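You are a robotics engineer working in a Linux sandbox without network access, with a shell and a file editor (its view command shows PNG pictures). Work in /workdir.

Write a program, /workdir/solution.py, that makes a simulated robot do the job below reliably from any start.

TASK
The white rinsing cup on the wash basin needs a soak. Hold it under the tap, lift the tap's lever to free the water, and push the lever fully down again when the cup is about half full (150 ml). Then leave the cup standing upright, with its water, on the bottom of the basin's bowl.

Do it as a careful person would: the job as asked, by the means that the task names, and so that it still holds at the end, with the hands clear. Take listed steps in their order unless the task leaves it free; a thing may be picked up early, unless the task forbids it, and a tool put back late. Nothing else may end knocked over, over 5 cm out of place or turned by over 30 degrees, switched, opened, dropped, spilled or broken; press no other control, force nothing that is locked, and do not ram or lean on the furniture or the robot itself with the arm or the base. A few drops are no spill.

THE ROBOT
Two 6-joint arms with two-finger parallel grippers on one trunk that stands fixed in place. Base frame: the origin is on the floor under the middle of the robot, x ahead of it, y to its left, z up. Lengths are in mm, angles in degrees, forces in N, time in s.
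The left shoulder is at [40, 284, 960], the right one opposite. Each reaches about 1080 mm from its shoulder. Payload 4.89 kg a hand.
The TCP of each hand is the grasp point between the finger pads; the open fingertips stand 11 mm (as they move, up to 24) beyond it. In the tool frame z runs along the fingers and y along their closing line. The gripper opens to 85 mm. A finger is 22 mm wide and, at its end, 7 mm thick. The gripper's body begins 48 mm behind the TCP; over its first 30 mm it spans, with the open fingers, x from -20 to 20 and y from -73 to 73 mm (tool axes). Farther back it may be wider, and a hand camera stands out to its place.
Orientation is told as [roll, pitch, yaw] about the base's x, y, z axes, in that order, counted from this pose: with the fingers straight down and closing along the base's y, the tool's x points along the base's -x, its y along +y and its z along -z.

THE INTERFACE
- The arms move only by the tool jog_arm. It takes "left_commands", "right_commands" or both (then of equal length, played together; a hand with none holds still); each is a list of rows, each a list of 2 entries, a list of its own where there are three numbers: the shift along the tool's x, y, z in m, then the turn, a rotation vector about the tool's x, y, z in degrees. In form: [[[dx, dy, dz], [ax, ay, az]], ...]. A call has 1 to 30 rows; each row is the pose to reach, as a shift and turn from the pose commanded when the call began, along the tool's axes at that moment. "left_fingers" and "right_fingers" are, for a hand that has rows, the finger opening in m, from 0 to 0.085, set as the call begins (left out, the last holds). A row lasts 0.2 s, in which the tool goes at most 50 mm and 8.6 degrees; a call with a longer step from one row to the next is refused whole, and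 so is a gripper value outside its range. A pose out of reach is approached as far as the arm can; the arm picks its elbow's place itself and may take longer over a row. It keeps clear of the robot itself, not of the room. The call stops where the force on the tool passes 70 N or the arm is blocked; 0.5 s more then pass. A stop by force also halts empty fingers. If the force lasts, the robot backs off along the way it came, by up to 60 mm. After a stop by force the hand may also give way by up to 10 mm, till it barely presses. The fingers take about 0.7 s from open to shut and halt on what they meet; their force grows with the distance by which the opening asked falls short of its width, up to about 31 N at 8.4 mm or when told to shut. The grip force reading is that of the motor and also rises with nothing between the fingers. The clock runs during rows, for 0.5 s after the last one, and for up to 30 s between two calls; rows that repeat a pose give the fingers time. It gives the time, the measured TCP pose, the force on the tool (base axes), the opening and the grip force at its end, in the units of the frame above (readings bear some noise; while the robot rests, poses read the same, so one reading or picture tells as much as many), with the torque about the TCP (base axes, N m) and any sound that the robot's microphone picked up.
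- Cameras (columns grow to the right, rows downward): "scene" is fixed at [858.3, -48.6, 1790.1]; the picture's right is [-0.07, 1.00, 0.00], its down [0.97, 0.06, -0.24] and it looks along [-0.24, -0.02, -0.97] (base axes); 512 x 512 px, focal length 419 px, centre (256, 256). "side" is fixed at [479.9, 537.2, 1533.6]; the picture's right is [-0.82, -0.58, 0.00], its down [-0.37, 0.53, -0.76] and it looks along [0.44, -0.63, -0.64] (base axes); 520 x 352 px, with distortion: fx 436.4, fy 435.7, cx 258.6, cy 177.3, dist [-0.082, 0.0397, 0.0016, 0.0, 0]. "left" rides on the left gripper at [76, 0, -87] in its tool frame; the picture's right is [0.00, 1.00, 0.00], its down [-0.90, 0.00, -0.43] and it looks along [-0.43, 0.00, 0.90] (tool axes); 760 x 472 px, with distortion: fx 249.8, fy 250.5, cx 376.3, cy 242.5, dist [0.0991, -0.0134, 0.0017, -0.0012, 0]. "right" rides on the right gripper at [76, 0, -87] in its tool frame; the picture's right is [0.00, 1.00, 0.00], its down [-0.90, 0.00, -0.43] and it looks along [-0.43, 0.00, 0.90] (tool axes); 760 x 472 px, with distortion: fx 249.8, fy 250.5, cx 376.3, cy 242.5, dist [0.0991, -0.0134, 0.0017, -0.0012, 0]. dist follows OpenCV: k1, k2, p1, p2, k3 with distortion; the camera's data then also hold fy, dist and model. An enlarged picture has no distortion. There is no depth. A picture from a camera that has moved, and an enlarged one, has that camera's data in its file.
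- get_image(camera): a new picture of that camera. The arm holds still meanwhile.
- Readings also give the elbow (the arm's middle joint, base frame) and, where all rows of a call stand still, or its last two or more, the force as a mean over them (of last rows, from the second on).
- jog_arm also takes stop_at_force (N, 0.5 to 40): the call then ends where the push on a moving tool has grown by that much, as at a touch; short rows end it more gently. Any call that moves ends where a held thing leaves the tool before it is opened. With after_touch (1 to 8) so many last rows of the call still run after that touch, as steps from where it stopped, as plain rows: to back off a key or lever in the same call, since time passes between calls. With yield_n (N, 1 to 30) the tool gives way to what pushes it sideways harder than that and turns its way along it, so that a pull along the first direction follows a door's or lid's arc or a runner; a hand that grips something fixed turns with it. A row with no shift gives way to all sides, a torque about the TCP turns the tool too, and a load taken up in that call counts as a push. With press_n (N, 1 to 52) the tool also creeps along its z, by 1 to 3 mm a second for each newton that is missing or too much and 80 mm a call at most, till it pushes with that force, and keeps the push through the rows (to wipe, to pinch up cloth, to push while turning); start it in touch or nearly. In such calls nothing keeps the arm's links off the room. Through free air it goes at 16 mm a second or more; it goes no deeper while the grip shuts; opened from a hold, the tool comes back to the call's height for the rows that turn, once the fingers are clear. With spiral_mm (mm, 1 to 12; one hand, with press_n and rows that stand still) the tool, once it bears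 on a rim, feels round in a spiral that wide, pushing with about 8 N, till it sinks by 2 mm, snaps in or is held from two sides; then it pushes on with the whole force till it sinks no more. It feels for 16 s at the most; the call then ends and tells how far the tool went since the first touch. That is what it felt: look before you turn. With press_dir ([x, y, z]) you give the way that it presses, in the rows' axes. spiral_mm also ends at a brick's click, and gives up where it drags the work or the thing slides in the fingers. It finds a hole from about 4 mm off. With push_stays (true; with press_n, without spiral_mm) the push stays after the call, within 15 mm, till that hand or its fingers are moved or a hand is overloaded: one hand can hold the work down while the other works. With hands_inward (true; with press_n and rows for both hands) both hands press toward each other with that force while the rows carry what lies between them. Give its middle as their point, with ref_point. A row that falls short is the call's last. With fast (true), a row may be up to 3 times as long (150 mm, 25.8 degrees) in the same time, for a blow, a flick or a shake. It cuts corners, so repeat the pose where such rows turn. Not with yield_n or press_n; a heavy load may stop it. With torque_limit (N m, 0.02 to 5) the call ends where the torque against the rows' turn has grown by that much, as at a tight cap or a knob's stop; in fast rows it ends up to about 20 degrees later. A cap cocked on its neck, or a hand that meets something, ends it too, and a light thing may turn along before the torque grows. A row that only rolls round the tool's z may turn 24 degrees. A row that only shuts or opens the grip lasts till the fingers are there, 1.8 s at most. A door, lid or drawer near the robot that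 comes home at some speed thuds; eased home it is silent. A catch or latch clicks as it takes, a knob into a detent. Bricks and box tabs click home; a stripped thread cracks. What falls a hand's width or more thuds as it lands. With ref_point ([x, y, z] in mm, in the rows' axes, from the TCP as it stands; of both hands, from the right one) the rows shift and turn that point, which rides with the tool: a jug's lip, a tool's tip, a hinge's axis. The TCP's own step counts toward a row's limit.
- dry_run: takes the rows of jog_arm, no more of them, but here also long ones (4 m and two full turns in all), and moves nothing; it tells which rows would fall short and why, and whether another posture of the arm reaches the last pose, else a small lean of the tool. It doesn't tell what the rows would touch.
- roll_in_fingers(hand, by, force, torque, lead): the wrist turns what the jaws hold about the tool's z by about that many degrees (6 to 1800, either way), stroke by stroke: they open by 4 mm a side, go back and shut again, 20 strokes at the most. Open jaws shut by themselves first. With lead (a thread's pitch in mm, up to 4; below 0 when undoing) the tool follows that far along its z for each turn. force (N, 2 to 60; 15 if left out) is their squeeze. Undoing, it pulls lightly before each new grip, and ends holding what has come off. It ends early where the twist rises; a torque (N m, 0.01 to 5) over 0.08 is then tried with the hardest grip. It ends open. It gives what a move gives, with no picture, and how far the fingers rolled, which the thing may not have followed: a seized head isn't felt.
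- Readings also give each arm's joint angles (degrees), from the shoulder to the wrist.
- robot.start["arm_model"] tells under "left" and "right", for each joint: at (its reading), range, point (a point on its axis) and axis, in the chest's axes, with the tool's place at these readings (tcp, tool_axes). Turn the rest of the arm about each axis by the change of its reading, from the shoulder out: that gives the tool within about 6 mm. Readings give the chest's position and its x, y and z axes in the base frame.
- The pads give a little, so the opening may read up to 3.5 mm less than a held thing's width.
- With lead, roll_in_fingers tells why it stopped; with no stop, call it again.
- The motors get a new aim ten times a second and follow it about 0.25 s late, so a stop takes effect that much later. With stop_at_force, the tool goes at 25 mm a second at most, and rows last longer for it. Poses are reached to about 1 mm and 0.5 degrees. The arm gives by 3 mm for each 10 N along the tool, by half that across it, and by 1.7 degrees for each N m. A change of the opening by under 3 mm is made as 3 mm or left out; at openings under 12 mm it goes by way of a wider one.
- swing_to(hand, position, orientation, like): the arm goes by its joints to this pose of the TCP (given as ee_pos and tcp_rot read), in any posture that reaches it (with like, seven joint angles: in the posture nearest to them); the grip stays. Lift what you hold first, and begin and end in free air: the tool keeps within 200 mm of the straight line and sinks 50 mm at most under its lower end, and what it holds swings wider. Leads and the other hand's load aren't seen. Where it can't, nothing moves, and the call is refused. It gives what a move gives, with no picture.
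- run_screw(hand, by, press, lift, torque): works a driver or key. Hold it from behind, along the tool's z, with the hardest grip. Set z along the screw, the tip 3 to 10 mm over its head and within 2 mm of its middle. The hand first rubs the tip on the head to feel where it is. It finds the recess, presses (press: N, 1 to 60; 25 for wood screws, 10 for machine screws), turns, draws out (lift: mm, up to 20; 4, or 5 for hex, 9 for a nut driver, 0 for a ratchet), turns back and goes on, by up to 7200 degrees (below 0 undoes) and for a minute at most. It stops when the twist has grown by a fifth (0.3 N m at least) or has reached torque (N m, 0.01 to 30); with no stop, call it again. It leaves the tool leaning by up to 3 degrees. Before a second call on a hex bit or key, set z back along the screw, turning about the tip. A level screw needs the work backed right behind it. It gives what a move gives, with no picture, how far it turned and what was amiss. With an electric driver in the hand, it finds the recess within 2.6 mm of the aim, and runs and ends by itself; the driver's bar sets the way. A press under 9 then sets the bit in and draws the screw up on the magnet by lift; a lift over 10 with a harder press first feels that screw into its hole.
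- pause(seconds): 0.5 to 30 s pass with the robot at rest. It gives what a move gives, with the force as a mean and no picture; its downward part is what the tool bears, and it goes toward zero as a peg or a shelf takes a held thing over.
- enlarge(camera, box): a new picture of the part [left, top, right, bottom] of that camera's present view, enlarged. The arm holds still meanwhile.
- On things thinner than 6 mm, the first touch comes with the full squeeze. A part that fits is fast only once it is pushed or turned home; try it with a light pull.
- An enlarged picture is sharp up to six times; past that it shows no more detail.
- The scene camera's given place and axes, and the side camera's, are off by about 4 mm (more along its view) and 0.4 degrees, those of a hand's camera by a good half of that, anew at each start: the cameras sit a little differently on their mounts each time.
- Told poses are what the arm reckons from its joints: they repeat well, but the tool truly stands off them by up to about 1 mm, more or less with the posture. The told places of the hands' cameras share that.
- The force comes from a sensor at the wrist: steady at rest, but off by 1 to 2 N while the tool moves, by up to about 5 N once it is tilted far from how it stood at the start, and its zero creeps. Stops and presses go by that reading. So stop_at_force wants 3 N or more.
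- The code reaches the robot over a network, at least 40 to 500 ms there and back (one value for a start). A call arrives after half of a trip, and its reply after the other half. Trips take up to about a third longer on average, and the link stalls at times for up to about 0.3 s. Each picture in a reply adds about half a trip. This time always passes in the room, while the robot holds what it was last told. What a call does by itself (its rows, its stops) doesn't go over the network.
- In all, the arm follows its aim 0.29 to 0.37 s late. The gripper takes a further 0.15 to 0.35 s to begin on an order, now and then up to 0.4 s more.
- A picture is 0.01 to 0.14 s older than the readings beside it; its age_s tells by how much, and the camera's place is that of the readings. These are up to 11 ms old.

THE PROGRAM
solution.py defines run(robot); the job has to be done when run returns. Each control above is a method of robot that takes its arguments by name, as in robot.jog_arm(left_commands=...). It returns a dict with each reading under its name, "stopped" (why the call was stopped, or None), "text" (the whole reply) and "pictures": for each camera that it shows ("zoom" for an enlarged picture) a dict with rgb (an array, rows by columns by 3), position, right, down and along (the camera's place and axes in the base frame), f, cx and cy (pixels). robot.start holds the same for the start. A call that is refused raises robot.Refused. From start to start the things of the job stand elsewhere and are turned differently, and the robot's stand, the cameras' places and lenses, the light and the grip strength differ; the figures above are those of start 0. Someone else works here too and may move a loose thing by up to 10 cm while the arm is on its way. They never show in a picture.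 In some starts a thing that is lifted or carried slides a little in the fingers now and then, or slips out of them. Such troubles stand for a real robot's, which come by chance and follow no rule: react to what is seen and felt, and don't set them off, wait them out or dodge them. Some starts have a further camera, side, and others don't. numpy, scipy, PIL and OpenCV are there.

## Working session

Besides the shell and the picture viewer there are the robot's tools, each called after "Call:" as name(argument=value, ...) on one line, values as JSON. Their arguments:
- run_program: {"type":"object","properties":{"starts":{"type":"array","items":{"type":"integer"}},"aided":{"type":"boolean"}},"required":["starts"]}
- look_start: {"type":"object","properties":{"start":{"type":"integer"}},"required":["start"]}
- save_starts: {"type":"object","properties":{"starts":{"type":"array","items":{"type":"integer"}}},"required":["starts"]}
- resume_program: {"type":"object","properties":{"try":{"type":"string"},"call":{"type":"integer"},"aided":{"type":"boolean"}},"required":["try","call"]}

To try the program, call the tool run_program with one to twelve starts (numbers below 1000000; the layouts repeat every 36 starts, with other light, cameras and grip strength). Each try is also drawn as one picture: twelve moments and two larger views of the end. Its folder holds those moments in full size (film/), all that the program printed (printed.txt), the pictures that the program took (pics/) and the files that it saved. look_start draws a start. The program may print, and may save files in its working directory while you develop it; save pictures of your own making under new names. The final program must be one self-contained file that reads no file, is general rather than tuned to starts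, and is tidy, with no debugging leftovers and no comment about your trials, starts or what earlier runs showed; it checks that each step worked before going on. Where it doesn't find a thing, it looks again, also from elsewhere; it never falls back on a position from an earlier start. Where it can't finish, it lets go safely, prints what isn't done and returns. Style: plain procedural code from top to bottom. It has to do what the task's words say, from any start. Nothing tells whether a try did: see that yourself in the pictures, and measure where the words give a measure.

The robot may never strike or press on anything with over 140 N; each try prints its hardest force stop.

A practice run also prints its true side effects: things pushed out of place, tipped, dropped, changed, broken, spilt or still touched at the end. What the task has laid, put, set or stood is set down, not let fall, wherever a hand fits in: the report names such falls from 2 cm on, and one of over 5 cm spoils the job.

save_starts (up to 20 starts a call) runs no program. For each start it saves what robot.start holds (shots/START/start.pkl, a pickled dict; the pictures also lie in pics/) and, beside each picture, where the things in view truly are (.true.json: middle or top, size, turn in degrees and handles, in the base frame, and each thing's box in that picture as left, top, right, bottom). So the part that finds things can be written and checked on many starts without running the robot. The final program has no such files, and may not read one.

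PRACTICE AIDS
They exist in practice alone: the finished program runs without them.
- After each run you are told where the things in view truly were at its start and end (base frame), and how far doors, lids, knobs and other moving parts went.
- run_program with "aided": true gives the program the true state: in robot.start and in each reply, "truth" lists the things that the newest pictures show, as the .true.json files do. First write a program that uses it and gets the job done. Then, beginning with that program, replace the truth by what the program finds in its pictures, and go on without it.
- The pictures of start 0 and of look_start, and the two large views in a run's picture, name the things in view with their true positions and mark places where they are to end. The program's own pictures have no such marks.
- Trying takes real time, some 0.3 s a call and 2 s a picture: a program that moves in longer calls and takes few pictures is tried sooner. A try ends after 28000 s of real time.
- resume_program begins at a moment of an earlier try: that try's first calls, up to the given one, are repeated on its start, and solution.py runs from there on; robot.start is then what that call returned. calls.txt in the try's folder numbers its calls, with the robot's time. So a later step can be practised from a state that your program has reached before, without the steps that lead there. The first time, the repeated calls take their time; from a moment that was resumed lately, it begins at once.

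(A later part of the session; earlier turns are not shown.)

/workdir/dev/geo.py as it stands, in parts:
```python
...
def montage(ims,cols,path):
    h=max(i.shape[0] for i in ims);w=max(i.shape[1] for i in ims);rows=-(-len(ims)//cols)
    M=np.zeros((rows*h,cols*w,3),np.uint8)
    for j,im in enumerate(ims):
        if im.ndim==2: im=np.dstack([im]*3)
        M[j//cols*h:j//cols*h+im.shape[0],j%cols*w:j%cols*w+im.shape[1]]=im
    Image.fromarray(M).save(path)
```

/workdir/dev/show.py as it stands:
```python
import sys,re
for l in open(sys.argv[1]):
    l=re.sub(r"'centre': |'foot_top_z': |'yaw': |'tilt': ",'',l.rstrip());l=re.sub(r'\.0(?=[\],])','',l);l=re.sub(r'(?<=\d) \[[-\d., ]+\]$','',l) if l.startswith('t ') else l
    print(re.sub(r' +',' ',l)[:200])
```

Call:
run_program(starts=[3], aided=true)

```text
start 3: the program ran to its end; ended at 87 s after 69 calls; force stops 0; side effects: none; picture: runs/011_start3/film.png
truly, at the start (base frame, mm): rinsing cup middle [984.0, -71.0, 868.0], turned -90.0 degrees; wash basin top [805.0, -147.0, 677.0], turned -90.0 degrees; hair oil spray spray button middle [438.0, -399.0, 759.0], slid to -0.0 (shut 0.0, open 5.0); foot spray can cap middle [483.0, -427.0, 745.0], turned -70.0 degrees
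truly, at the end (base frame, mm): rinsing cup middle [807.0, -148.0, 724.0], turned -110.0 degrees; wash basin top [805.0, -147.0, 677.0], turned -90.0 degrees; hair oil spray spray button middle [438.0, -399.0, 759.0], slid to -0.0 (shut 0.0, open 5.0); foot spray can cap middle [483.0, -427.0, 745.0], turned -70.0 degrees
truly, parts that move: hair oil spray spray button slides from 0 (shut) to 5 (open) mm: -0 at the start, -0 to -0 on the way, -0 at the end; basin tap lever turns from 0 (shut) to 26 (open) degrees: 0.6 at the start, -0 to 7.1 on the way, 0.2 at the end; basin tap heat collar turns from -45 (shut) to 45 (open) degrees: -0.1 at the start, -2.1 to -0.1 on the way, -1.4 at the end; face wash bottle pump slides from 0 (shut) to 14 (open) mm: -0 at the start, -0 to -0 on the way, -0 at the end
-91.9]
fingers right 29.6 0.1 F [-0.2, 1.6, 0.3] T [-0.19, -0.05, -0.08] None
t 65.2 right at [ 942.7 -124.1  980.5] err [ 2.01 -3.55 -1.71] rot err 0.46 F [0.1, 1.5, -0.5] T [-0.12, -0.06, -0.07] w 29.6 0.1 [4.5, 49.7, 0.0, 58.7, 142.0, 67.6, -93.9]
({'centre': [878.0, -146.0, 799.0], 'yaw': -107.0, 'tilt': 8, 'foot_top_z': [743.0, 854.0]}, 0.2, -1.4)
t 69.2 right at [ 818.2 -178.3  894.5] err [ 0.13 -0.53 -0.28] rot err 0.23 F [-0.1, 0.3, -0.5] T [-0.04, 0.03, 0.02] w 85.3 0.1 [9.3, 50.3, 0.0, 52.6, 97.9, 94.3, -39.5]
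t 71.2 left at [ 832.3 -103.6  849.7] err [ 1.92  1.69 -0.3 ] rot err 0.67 F [5.2, 3.2, -6.3] T [-0.14, 0.2, 0.07] w 8.4 23.8 [21.9, 58.1, 0.0, 60.3, 149.5, 74.9, 9.2]
t 73.2 left at [ 820.1 -108.5  786.9] err [-0.98 -1.36  1.9 ] rot err 0.80 F [-0.2, 0.5, -2.9] T [-0.08, -0.19, 0.07] w 8.1 23.4 [21.7, 62.4, 0.0, 61.6, 153.5, 71.6, 1.0]
({'centre': [812.0, -149.0, 726.0], 'yaw': -111.0, 'tilt': 11, 'foot_top_z': [667.0, 785.0]}, 0.2, -1.4)
STOPPED stopped in row 3 (left hand): the force on the tool changed by as much as was asked; the commanded pose now lies on the row's line, as far along as the tool got
t 74.9 left at [ 820.4 -108.5  786.3] err [-0.68 -1.36 36.3 ] rot err 0.71 F [-1.0, -0.5, -4.3] T [0.06, -0.21, 0.09] w 7.5 24.1 [21.7, 62.5, 0.0, 61.4, 153.2, 71.7, 0.9]
({'centre': [810.0, -152.0, 728.0], 'yaw': -112.0, 'tilt': 8, 'foot_top_z': [672.0, 783.0]}, 0.2, -1.4)
pause t 76.6 L [-0.9, 0.1, -4.0] [-0.02, -0.2, 0.06] 7.5 R [0.1, 0.5, -0.2] ({'centre': [810.0, -151.0, 728.0], 'yaw': -112.0, 'tilt': 8, 'foot_top_z': [672.0, 784.0]}, 0.2, -1.4)
fingers left 33.9 0.0 F [-0.5, 0.2, -1.3] T [-0.13, -0.12, 0.02] None
t 80.3 left at [ 820.1 -108.   836. ] err [ 0.2  1.2 -0.6] rot err 0.10 F [0.1, 2.5, -4.0] T [-0.23, -0.18, -0.08] w 33.6 0.0 [21.6, 58.4, 0.0, 61.7, 149.4, 71.4, 0.9]
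t 82.5 left at [804.4 -31.6 947.8] err [ 0.04 -0.57  1.47] rot err 0.23 F [-0.7, 0.3, -0.6] T [-0.05, -0.1, 0.01] w 33.9 0.1 [20.9, 52.4, 0.0, 44.2, 104.0, 84.6, -35.3]
zoom right [338, 173, 476, 310] (473, 760, 3) 870.9 275.0 240.0
({'centre': [807.0, -148.0, 724.0], 'yaw': -110.0, 'tilt': 6, 'foot_top_z': [671.0, 777.0]}, 0.2, -1.4)
t 87.0 left at [ 544.8  134.3 1110. ] err [ 0.2 -0.5 -1.1] rot err 0.17 F [-0.4, 0.2, -0.6] T [-0.02, -0.05, 0.0] w 33.9 0.1 [16.8, 7.6, 0.0, 86.7, 94.1, 90.1, 17.0]
t 87.0 right at [ 490.3 -271.6 1164.3] err [ 0.5  1.  -0.7] rot err 0.30 F [0.4, 0.4, -0.4] T [-0.05, 0.03, 0.01] w 85.3 0.1 [1.8, -7.6, 0.0, 93.9, 86.1, 89.8, 1.6]
```

```bash
cd /workdir/dev; python3 show.py ../runs/011_start3/printed.txt | head -44; python3 -c "
from geo import *
L=pickle.load(open('../runs/011_start3/log.pkl','rb'));print([(i,t) for i,(t,p,r) in enumerate(L)])
ims=[]
for i in (0,1,2,3,8,10,15,20,22,25,28,29):
    im=cv2.resize(L[i][1]['rgb'][:472],None,fx=.7,fy=.7,interpolation=cv2.INTER_AREA);cv2.putText(im,f'{i} {L[i][0]}',(5,20),0,.6,(255,255,0));ims.append(im)
montage(ims,3,'../v/a.png')
"
```

```text
t 3.2 right at [ 845.3 -207.3 978.6] err [ 0.47 -0.18 -0.29] rot err 0.17 F [0.4, 2.1, 0] T [-0.26, 0, -0.06] w 85.3 0.1
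t 3.2 left at [852.3 -5.4 980.4] err [ 0.17 0.16 -0.19] rot err 0.24 F [-0.4, 0.5, -0.1] T [-0.09, -0.07, 0] w 85.3 0.0
t 6.0 left at [977.8 -28.1 961. ] err [-0.2 0.34 0. ] rot err 0.22 F [-0.9, 0, -1.1] T [-0.05, -0.18, 0.07] w 36.5 0.0
({[984, -71, 868], -90, 0, [820, 916]}, 0.6, -0.1)
t 7.3 left at [978.5 -28.9 957.1] err [ 0.5 -0.46 1.1 ] rot err 0.20 F [-0.3, -0.1, -1] T [-0.05, -0.12, 0.06] w 36.5 0.0
t 10.2 left at [977.7 -28.7 910.5] err [-0.3 -0.26 -0.5 ] rot err 0.20 F [-0.4, -0.9, -0.9] T [0.04, -0.12, 0.12] w 36.5 0.1
({[984, -71, 868], -90, 0, [820, 916]}, 0.6, -0.1)
fingers left 9.3 24.4 F [-0.2, 0, -0.5] T [0.05, -0.13, 0.12] None
t 14.4 left at [974.5 13.2 913.6] err [-0.5 -0.36 -0.4 ] rot err 0.28 F [-0.6, -0.5, -1] T [0.02, -0.14, 0.1] w 9.3 23.8
t 15.9 left at [968.5 13.5 924.9] err [ 0.5 -0.06 -0.1 ] rot err 0.48 F [-0.4, 0.1, -1.8] T [-0.06, -0.14, 0.04] w 9.3 23.8
({[973, -28, 879], -91, 0, [831, 928]}, 1, -1.8)
t 18.2 left at [846.4 6.4 922.5] err [-0.08 0.45 -0.5 ] rot err 0.41 F [0, -0.2, -1.3] T [-0.03, -0.07, 0.04] w 8.4 24.1
t 20.5 left at [835.5 -85.4 852.7] err [ 0.12 -0.11 -0.3 ] rot err 0.14 F [-0.6, 0.3, -1.1] T [-0.07, -0.12, 0.03] w 8.4 24.0
({[834, -127, 798], -106, 11, [739, 857]}, 1, -1.8)
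t 23.2 left at [ 882.1 -104.5 853.3] err [-1.28 -0.21 0.3 ] rot err 0.59 F [-4.4, 1.2, -0.5] T [-0.12, 0.08, -0.05] w 8.4 23.8
({[878, -146, 799], -107, 9, [743, 856]}, 1, -1.8)
t 26.8 right at [ 940.3 -119.6 982.4] err [-0.39 0.95 0.19] rot err 0.18 F [-0.3, 1.3, 0.8] T [-0.19, -0.03, -0.07] w 29.9 0.2
t 29.2 right at [ 964.4 -100.1 943.4] err [-0.07 -0.5 -0.13] rot err 0.15 F [0, 1.3, 0.9] T [-0.2, 0.01, -0.05] w 29.9 0.0
fingers right 13.9 18.2 F [-2.4, 3.3, 0.6] T [-0.05, 0.13, -0.18] None
pause t 36.0 L [-2.8, 0.2, -1.1] [-0.13, -0.06, 0.01] 8.4 R [-2.8, 3.5, 0.8] ({[879, -146, 800], -107, 8, [744, 856]}, 1, -2.1)
t 37.5 right at [ 965.3 -103.4 948.9] err [-0.97 1.33 -0.67] rot err 0.24 F [-6.4, 5.3, -1.6] T [-0.12, 0.15, -0.23] w 13.3 16.5
pause t 39.1 L [-2.5, 0.3, -1.4] [-0.12, -0.04, -0.01] 8.4 R [-6.7, 4.4, -1.5] ({[879, -146, 800], -107, 8, [744, 856]}, 6.8, -1.9)
pause t 40.8 L [-2.7, 0.1, -1.7] [-0.16, -0.08, 0] 8.4 R [-6.2, 4.5, -1.9] ({[879, -146, 800], -107, 8, [744, 856]}, 6.9, -1.9)
pause t 42.4 L [-2.7, 0.2, -1.4] [-0.18, -0.07, -0.02] 8.4 R [-6.4, 4.1, -1.7] ({[878, -146, 800], -107, 8, [744, 855]}, 6.9, -1.8)
pause t 44.0 L [-2.9, 0.1, -1.3] [-0.14, -0.04, -0.03] 8.4 R [-6, 4, -1.8] ({[878, -146, 800], -107, 8, [744, 855]}, 7, -1.8)
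pause t 45.7 L [-3, -0.1, -2.1] [-0.17, -0.09, -0.03] 8.4 R [-6.4, 4.2, -1.9] ({[878, -146, 800], -107, 8, [744, 855]}, 7, -1.8)
pause t 47.3 L [-3, 0.2, -2] [-0.19, -0.08, -0.04] 8.4 R [-6.4, 3.9, -1.6] ({[878, -146, 799], -107, 8, [744, 855]}, 7, -1.8)
pause t 48.9 L [-3.1, 0.5, -2.4] [-0.21, -0.07, -0.06] 8.4 R [-6.4, 4.1, -1.6] ({[878, -146, 799], -107, 8, [744, 855]}, 7.1, -1.8)
pause t 50.5 L [-3.4, 0.1, -2.4] [-0.17, -0.07, -0.05] 8.4 R [-5.9, 4.1, -1.8] ({[878, -146, 799], -107, 8, [743, 855]}, 7.1, -1.8)
pause t 52.1 L [-3.3, -0.5, -2.8] [-0.11, -0.04, -0.04] 8.4 R [-5.7, 3.9, -1.8] ({[878, -146, 799], -107, 8, [743, 855]}, 7.1, -1.9)
pause t 53.7 L [-3.4, -0.3, -3] [-0.13, -0.03, -0.06] 8.4 R [-5.8, 3.7, -1.6] ({[878, -146, 799], -107, 8, [743, 855]}, 7.1, -2.0)
t 55.5 right at [963.5 -97.2 942.8] err [ 0.28 -1.15 4.57] rot err 0.89 F [-5.7, 2.5, 5.5] T [0.13, 0.19, -0.34] w 14.5 19.3
pause t 59.7 L [-2.9, -0.3, -4.5] [-0.1, -0.06, -0.03] 8.4 R [-5.6, 2.7, 5.8] ({[878, -146, 799], -107, 8, [743, 855]}, -0, -1.7)
t 61.1 right at [964.8 -98.2 942.7] err [-0.13 2.69 -2.51] rot err 0.98 F [-7.4, 7, 2.3] T [-0.17, 0.2, -0.22] w 13.3 16.4
fingers right 29.6 0.1 F [-0.2, 1.6, 0.3] T [-0.19, -0.05, -0.08] None
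t 65.2 right at [ 942.7 -124.1 980.5] err [ 2.01 -3.55 -1.71] rot err 0.46 F [0.1, 1.5, -0.5] T [-0.12, -0.06, -0.07] w 29.6 0.1
({[878, -146, 799], -107, 8, [743, 854]}, 0.2, -1.4)
t 69.2 right at [ 818.2 -178.3 894.5] err [ 0.13 -0.53 -0.28] rot err 0.23 F [-0.1, 0.3, -0.5] T [-0.04, 0.03, 0.02] w 85.3 0.1
t 71.2 left at [ 832.3 -103.6 849.7] err [ 1.92 1.69 -0.3 ] rot err 0.67 F [5.2, 3.2, -6.3] T [-0.14, 0.2, 0.07] w 8.4 23.8
t 73.2 left at [ 820.1 -108.5 786.9] err [-0.98 -1.36 1.9 ] rot err 0.80 F [-0.2, 0.5, -2.9] T [-0.08, -0.19, 0.07] w 8.1 23.4
({[812, -149, 726], -111, 11, [667, 785]}, 0.2, -1.4)
STOPPED stopped in row 3 (left hand): the force on the tool changed by as much as was asked; the commanded pose now lies on the row's line, as far along as the tool got
t 74.9 left at [ 820.4 -108.5 786.3] err [-0.68 -1.36 36.3 ] rot err 0.71 F [-1, -0.5, -4.3] T [0.06, -0.21, 0.09] w 7.5 24.1
({[810, -152, 728], -112, 8, [672, 783]}, 0.2, -1.4)
[(0, 'survey'), (1, 'survey'), (2, 'hover'), (3, 'astride'), (4, 'held'), (5, 'held'), (6, 'heldR'), (7, 'held'), (8, 'prelever'), (9, 'lever'), (10, 'fill'), (11, 'fill'), (12, 'fill'), (13, 'fill'), (14, 'fill'), (15, 'fill'), (16, 'fill'), (17, 'fill'), (18, 'fill'), (19, 'fill'), (20, 'fill'), (21, 'stream'), (22, 'fill'), (23, 'held'), (24, 'prelever'), (25, 'top'), (26, 'held'), (27, 'end'), (28, 'end'), (29, 'endzoom')]
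```

View /workdir/v/a.png

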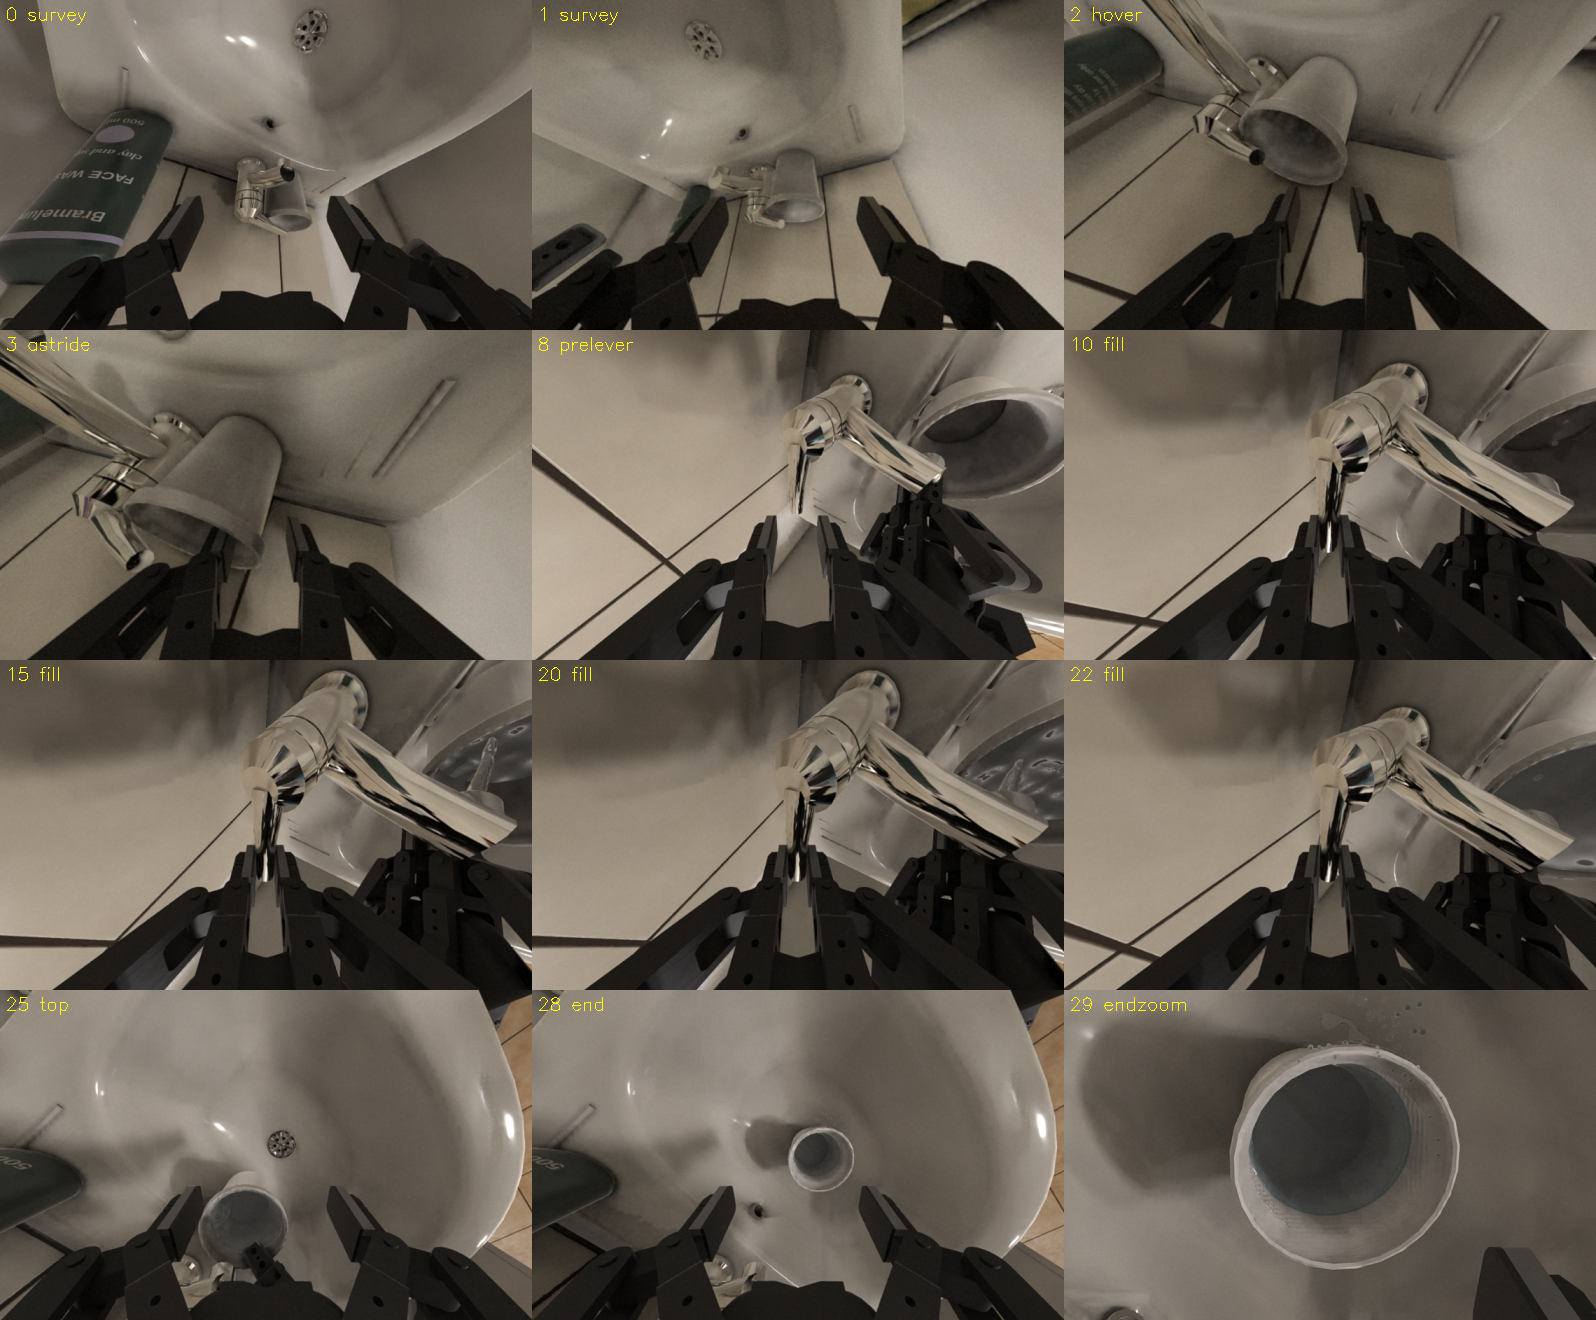

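```bash
cd /workdir/dev; python3 -c "
from geo import *
L=pickle.load(open('../runs/011_start3/log.pkl','rb'))
ims=[]
for i in (10,11,12,13,14,15,16,18):
    a=L[i][1]['rgb'][30:330,560:760]
    im=cv2.resize(np.clip(a*1.5,0,255).astype(np.uint8),None,fx=2,fy=2,interpolation=cv2.INTER_CUBIC);cv2.putText(im,f'{i} {L[i][2][\"time\"]}',(5,20),0,.6,(255,255,0));ims.append(im)
montage(ims,4,'../v/a.png')
"
```

```text
(no output)
```

View /workdir/v/a.png

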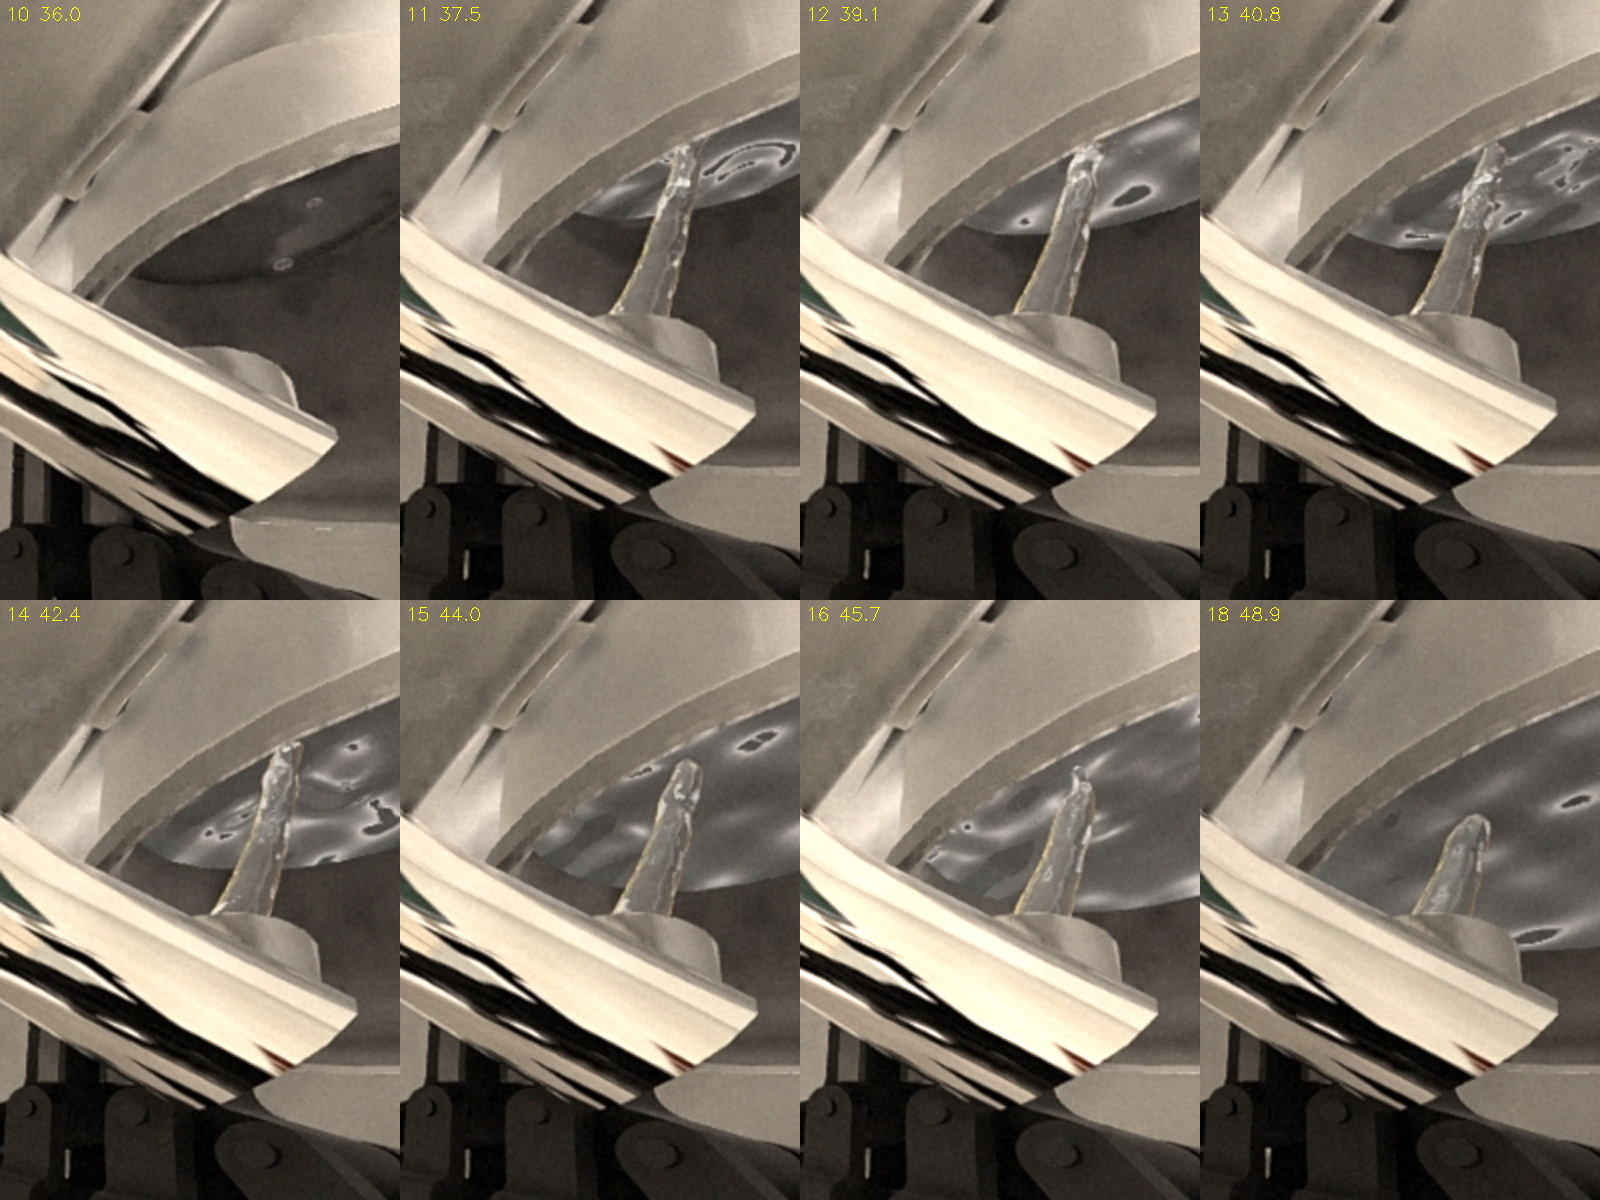

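```bash
cd /workdir && ls -la . dev runs && cat dev/lib0.py dev/e5.py
```

```text
.:
total 44
drwxr-xr-x  8 agent agent 4096 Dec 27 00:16 .
drwxr-xr-x 22 root  root  4096 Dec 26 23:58 ..
drwxr-xr-x  2 agent agent 4096 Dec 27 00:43 dev
drwxr-xr-x  2 agent agent 4096 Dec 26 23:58 pics
drwxr-xr-x 10 agent agent 4096 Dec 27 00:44 runs
drwxr-xr-x 42 agent agent 4096 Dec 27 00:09 shots
-rw-r--r--  1 agent agent 7505 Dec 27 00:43 solution.py
drwxr-xr-x  3 agent agent 4096 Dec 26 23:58 start0
drwxr-xr-x  2 agent agent 4096 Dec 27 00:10 v

dev:
total 68
drwxr-xr-x 2 agent agent 4096 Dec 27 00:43 .
drwxr-xr-x 8 agent agent 4096 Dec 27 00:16 ..
-rw-r--r-- 1 agent agent  855 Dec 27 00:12 e1.py
-rw-r--r-- 1 agent agent  935 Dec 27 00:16 e2.py
-rw-r--r-- 1 agent agent 2160 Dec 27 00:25 e3.py
-rw-r--r-- 1 agent agent 1481 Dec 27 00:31 e4.py
-rw-r--r-- 1 agent agent 3202 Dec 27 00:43 e5.py
-rw-r--r-- 1 agent agent 3228 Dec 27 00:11 geo.py
-rw-r--r-- 1 agent agent 4303 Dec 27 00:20 lib0.py
-rw-r--r-- 1 agent agent 4905 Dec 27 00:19 model.py
-rw-r--r-- 1 agent agent  254 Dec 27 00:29 show.py
-rw-r--r-- 1 agent agent 1442 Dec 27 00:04 summ.py
-rw-r--r-- 1 agent agent 1090 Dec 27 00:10 summ2.py
-rw-r--r-- 1 agent agent 1698 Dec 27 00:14 t1.py
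-rw-r--r-- 1 agent agent 1619 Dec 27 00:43 t2.py

runs:
total 40
drwxr-xr-x 10 agent agent 4096 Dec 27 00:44 .
drwxr-xr-x  8 agent agent 4096 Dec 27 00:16 ..
drwxr-xr-x  3 agent agent 4096 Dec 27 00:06 003_start16
drwxr-xr-x  4 agent agent 4096 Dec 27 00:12 005_start14
drwxr-xr-x  4 agent agent 4096 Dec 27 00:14 006_start14
drwxr-xr-x  4 agent agent 4096 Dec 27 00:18 007_start27
drwxr-xr-x  4 agent agent 4096 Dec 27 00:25 008_start27
drwxr-xr-x  4 agent agent 4096 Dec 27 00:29 009_start27
drwxr-xr-x  4 agent agent 4096 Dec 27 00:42 010_start12
drwxr-xr-x  4 agent agent 4096 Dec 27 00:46 011_start3
import numpy as np, cv2, pickle, time
from scipy.spatial.transform import Rotation as Rot
np.set_printoptions(precision=2,suppress=True,linewidth=170)
R0=np.diag([-1.,1.,-1.])
CAM=np.array([76.,0,-87.])
S={}
def unit(v): v=np.asarray(v,float);return v/np.linalg.norm(v)
def pose(h):
    r=S['r'];return np.array(r[h+'_ee_pos'],float),Rot.from_euler('xyz',r[h+'_tcp_rot'],degrees=True).as_matrix()@R0
def note(r):
    if 'left_ee_pos' in r:S['r']=r
    return r
def row(p0,Ra,p,R):
    return [(Ra.T@(p-p0)/1000).tolist(),Rot.from_matrix(Ra.T@R).as_rotvec(degrees=True).tolist()]
def move(robot,goals,step=40,turn=7,hold=1,**kw):
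    cur={h:pose(h) for h in goals};n=1
    for h,(p,R) in goals.items():
        n=max(n,np.linalg.norm(p-cur[h][0])/step,np.degrees(Rot.from_matrix(cur[h][1].T@R).magnitude())/turn)
    n=int(np.ceil(n));ts=list(np.arange(1,n+1)/n)+[1]*hold
    while ts:
        part,ts=ts[:30],ts[30:];args={}
        for h,(p,R) in goals.items():
            pa,Ra=cur[h];rv=Rot.from_matrix(Ra.T@R).as_rotvec();p0,Rn=pose(h)
            args[h+'_commands']=[row(p0,Rn,pa+(p-pa)*t,Ra@Rot.from_rotvec(rv*t).as_matrix()) for t in part]
        r=note(robot.jog_arm(**args,**kw))
        if r['stopped']:print('STOPPED',r['stopped']);break
    for h,(p,R) in goals.items():
        q,Q=pose(h);print('t',r['time'],h,'at',q,'err',q-p,'rot err %.2f'%np.degrees(Rot.from_matrix(Q.T@R).magnitude()),'F',r[h+'_contact_force'],'T',r[h+'_wrist_torque'],'w',r[h+'_width'],r[h+'_grip_force'],r[h+'_joint angles'])
    return r
def cam_pose(c,target,lift=0):
    c=np.array(c,float);d=unit(np.array(target)-c);y=unit(np.cross([0,0,1],d))
    a=np.radians(25.5+lift);u=np.cross(y,d)
    z=np.cos(a)*d+np.sin(a)*u;R=np.c_[np.cross(y,z),y,z]
    return c-R@CAM,R
def project(p,P):
    P=np.asarray(P,float);q=(P-p['position'])@np.array([p['right'],p['down'],p['along']]).T
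    x=q[...,0]/q[...,2];y=q[...,1]/q[...,2]
    if p.get('dist') is not None:
        k1,k2,p1,p2,k3=p['dist'];r=x*x+y*y;g=1+k1*r+k2*r*r+k3*r**3
        x,y=x*g+2*p1*x*y+p2*(r+2*x*x),y*g+p1*(r+2*y*y)+2*p2*x*y
    return np.stack([p['cx']+p['f']*x,p['cy']+p.get('fy',p['f'])*y],-1)
def snap(robot,cam,target=None,half=80):
    r=note(robot.get_image(camera=cam));p=r['pictures'][cam]
    if target is None:return p
    return zoom(robot,cam,p,target,half)
def zoom(robot,cam,p,target,half):
    u,v=project(p,target);h=half*p['f']/np.linalg.norm(np.array(target)-p['position'])
    H,W=p['rgb'].shape[:2]
    box=[int(max(0,u-h)),int(max(0,v-h)),int(min(W,u+h)),int(min(H,v+h))]
    r=note(robot.enlarge(camera=cam,box=box));z=r['pictures']['zoom'];print('zoom',cam,box,z['rgb'].shape,z['f'],z['cx'],z['cy'])
    return z
def thing(r,name):
    return next((t for t in r.get('truth',[]) if t['name']==name),None)
def grasp_pose(c,phi,tau,rho,r=39.5,dz=0):
    phi,tau,rho=np.radians([phi,tau,rho]);er=np.array([np.cos(phi),np.sin(phi),0]);et=np.array([np.sin(phi),-np.cos(phi),0]);up=np.array([0,0,1.])
    w=-np.cos(rho)*up-np.sin(rho)*er;y=np.cos(rho)*er-np.sin(rho)*up;z=np.cos(tau)*w+np.sin(tau)*et
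    return np.array(c)+(r+10*np.tan(rho))*er-12*np.sin(tau)*et+dz*up,np.c_[np.cross(y,z),y,z]
def fingers(robot,h,w,n=1):
    r=note(robot.jog_arm(**{h+'_commands':[[[0,0,0],[0,0,0]]]*n,h+'_fingers':w/1000}))
    print('fingers',h,r[h+'_width'],r[h+'_grip_force'],'F',r[h+'_contact_force'],'T',r[h+'_wrist_torque'],r['stopped']);return r
ROD=unit([-10,29,8.]);HINGE=unit([.94,.33,0]);PIV=np.array([183,4,905.])
def lever_pose(spin,skew,back=10,reach=13):
    g=np.array([162.5,62,936])-back*ROD
    up=unit(np.cross(HINGE,ROD));z=np.cos(np.radians(spin))*HINGE-np.sin(np.radians(spin))*up;n=np.cross(ROD,z)
    z=np.cos(np.radians(skew))*z+np.sin(np.radians(skew))*ROD
    return g-reach*z,np.c_[np.cross(n,z),n,z]
def turned(p,R,O,a):
    Q=Rot.from_rotvec(HINGE*np.radians(a)).as_matrix();return O+PIV+Q@(p-PIV),Q@R
def brief(r):
    c=thing(r,'rinsing cup');l=thing(r,'basin tap lever');k=thing(r,'basin tap heat collar')
    return (c and {a:b for a,b in c.items() if a not in('name','size','box')}),l and l['now'],k and k['now']
def wait(robot,s):
    r=note(robot.pause(seconds=s));print('pause t',r['time'],'L',r['left_contact_force'],r['left_wrist_torque'],r['left_width'],'R',r['right_contact_force'],brief(r));return r
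LOG=[]
def keep(tag,p):
    LOG.append((tag,p,S['r']));return p
def gp(c,phi): return grasp_pose(c,phi,30,17,dz=-5)
def run(robot):
    note(robot.start);O=np.array(thing(robot.start,'wash basin')['top'])*[1,1,0]
    home={h:pose(h) for h in('left','right')}
    def cupc(): return np.array(thing(S['r'],'rinsing cup')['centre'])+[0,0,48]
    move(robot,{'right':cam_pose(O+[-50,-120,1020],O+[130,0,860],0),'left':cam_pose(O+[-50,190,1020],O+[150,90,860],0)})
    keep('survey',snap(robot,'right'));keep('survey',snap(robot,'left'))
    p,R=gp(cupc(),90)
    move(robot,{'left':(p+[0,0,50],R)},left_fingers=.036)
    for i in range(4):
        keep('hover',snap(robot,'left'));c=cupc();p,R=gp(c,90);print(brief(S['r']))
        move(robot,{'left':(p+[0,0,45],R)},step=15,hold=0)
        move(robot,{'left':(p,R)},step=15,stop_at_force=4)
        keep('astride',snap(robot,'left'));print(brief(S['r']))
        if np.linalg.norm(cupc()-c)<4:break
        move(robot,{'left':(p+[0,0,50],R)},step=15)
    fingers(robot,'left',0,3)
    b=c-O;y=max(b[1],118)
    move(robot,{'left':gp(O+[b[0]-3,y,919],90)},step=10,hold=0)
    move(robot,{'left':gp(O+[b[0]-10,y,930],90)},step=10)
    keep('held',snap(robot,'left'));print(brief(S['r']))
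    move(robot,{'left':gp(O+[40,110,928],80)},step=25,hold=0)
    move(robot,{'left':gp(O+[20,20,858],68)},step=20)
    keep('held',snap(robot,'left'));keep('heldR',snap(robot,'right'));print(brief(S['r']))
    lp,lR=lever_pose(54,2)
    move(robot,{'left':gp(O+[68,1,858],68)},step=15)
    keep('held',snap(robot,'left'));print(brief(S['r']))
    move(robot,{'right':(O+lp-50*lR[:,2],lR)},step=25,right_fingers=.03)
    keep('prelever',snap(robot,'right'))
    move(robot,{'right':(O+lp,lR)},step=10)
    keep('lever',snap(robot,'right'))
    fingers(robot,'right',8,3);wait(robot,3)
    keep('fill',snap(robot,'right'))
    move(robot,{'right':turned(lp,lR,O,7.5)},hold=0)
    for i in range(10):
        keep('fill',snap(robot,'right'));r=wait(robot,.5)
    keep('stream',snap(robot,'left'))
    move(robot,{'right':turned(lp,lR,O,-6)},turn=8)
    keep('fill',snap(robot,'right'));wait(robot,3)
    move(robot,{'right':turned(lp,lR,O,2)})
    fingers(robot,'right',30,3)
    move(robot,{'right':(O+lp-50*lR[:,2],lR)},step=15)
    keep('held',snap(robot,'left'));keep('prelever',snap(robot,'right'));print(brief(S['r']))
    move(robot,{'right':cam_pose(O+[-30,-80,990],O+[40,0,780],8)},right_fingers=.085)
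    keep('top',snap(robot,'right'))
    move(robot,{'left':gp(O+[15,0,855],68)},step=15,hold=0)
    move(robot,{'left':gp(O+[0,0,790],60)},step=15)
    keep('held',snap(robot,'left'));print(brief(S['r']))
    move(robot,{'left':gp(O+[0,0,755],60)},step=2,stop_at_force=3);print(brief(S['r']))
    wait(robot,1)
    fingers(robot,'left',34,3);p,R=pose('left')
    move(robot,{'left':(p+[0,0,50],R)},step=12,hold=0)
    move(robot,{'left':cam_pose(O+[-50,190,1020],O+[50,40,760],0)})
    keep('end',snap(robot,'left'));keep('end',snap(robot,'right'));keep('endzoom',zoom(robot,'right',LOG[-1][1],O+[0,0,750],70));print(brief(S['r']))
    move(robot,home)
    pickle.dump([(t,p,{k:v for k,v in r.items() if k!='pictures'}) for t,p,r in LOG],open('log.pkl','wb'))
```

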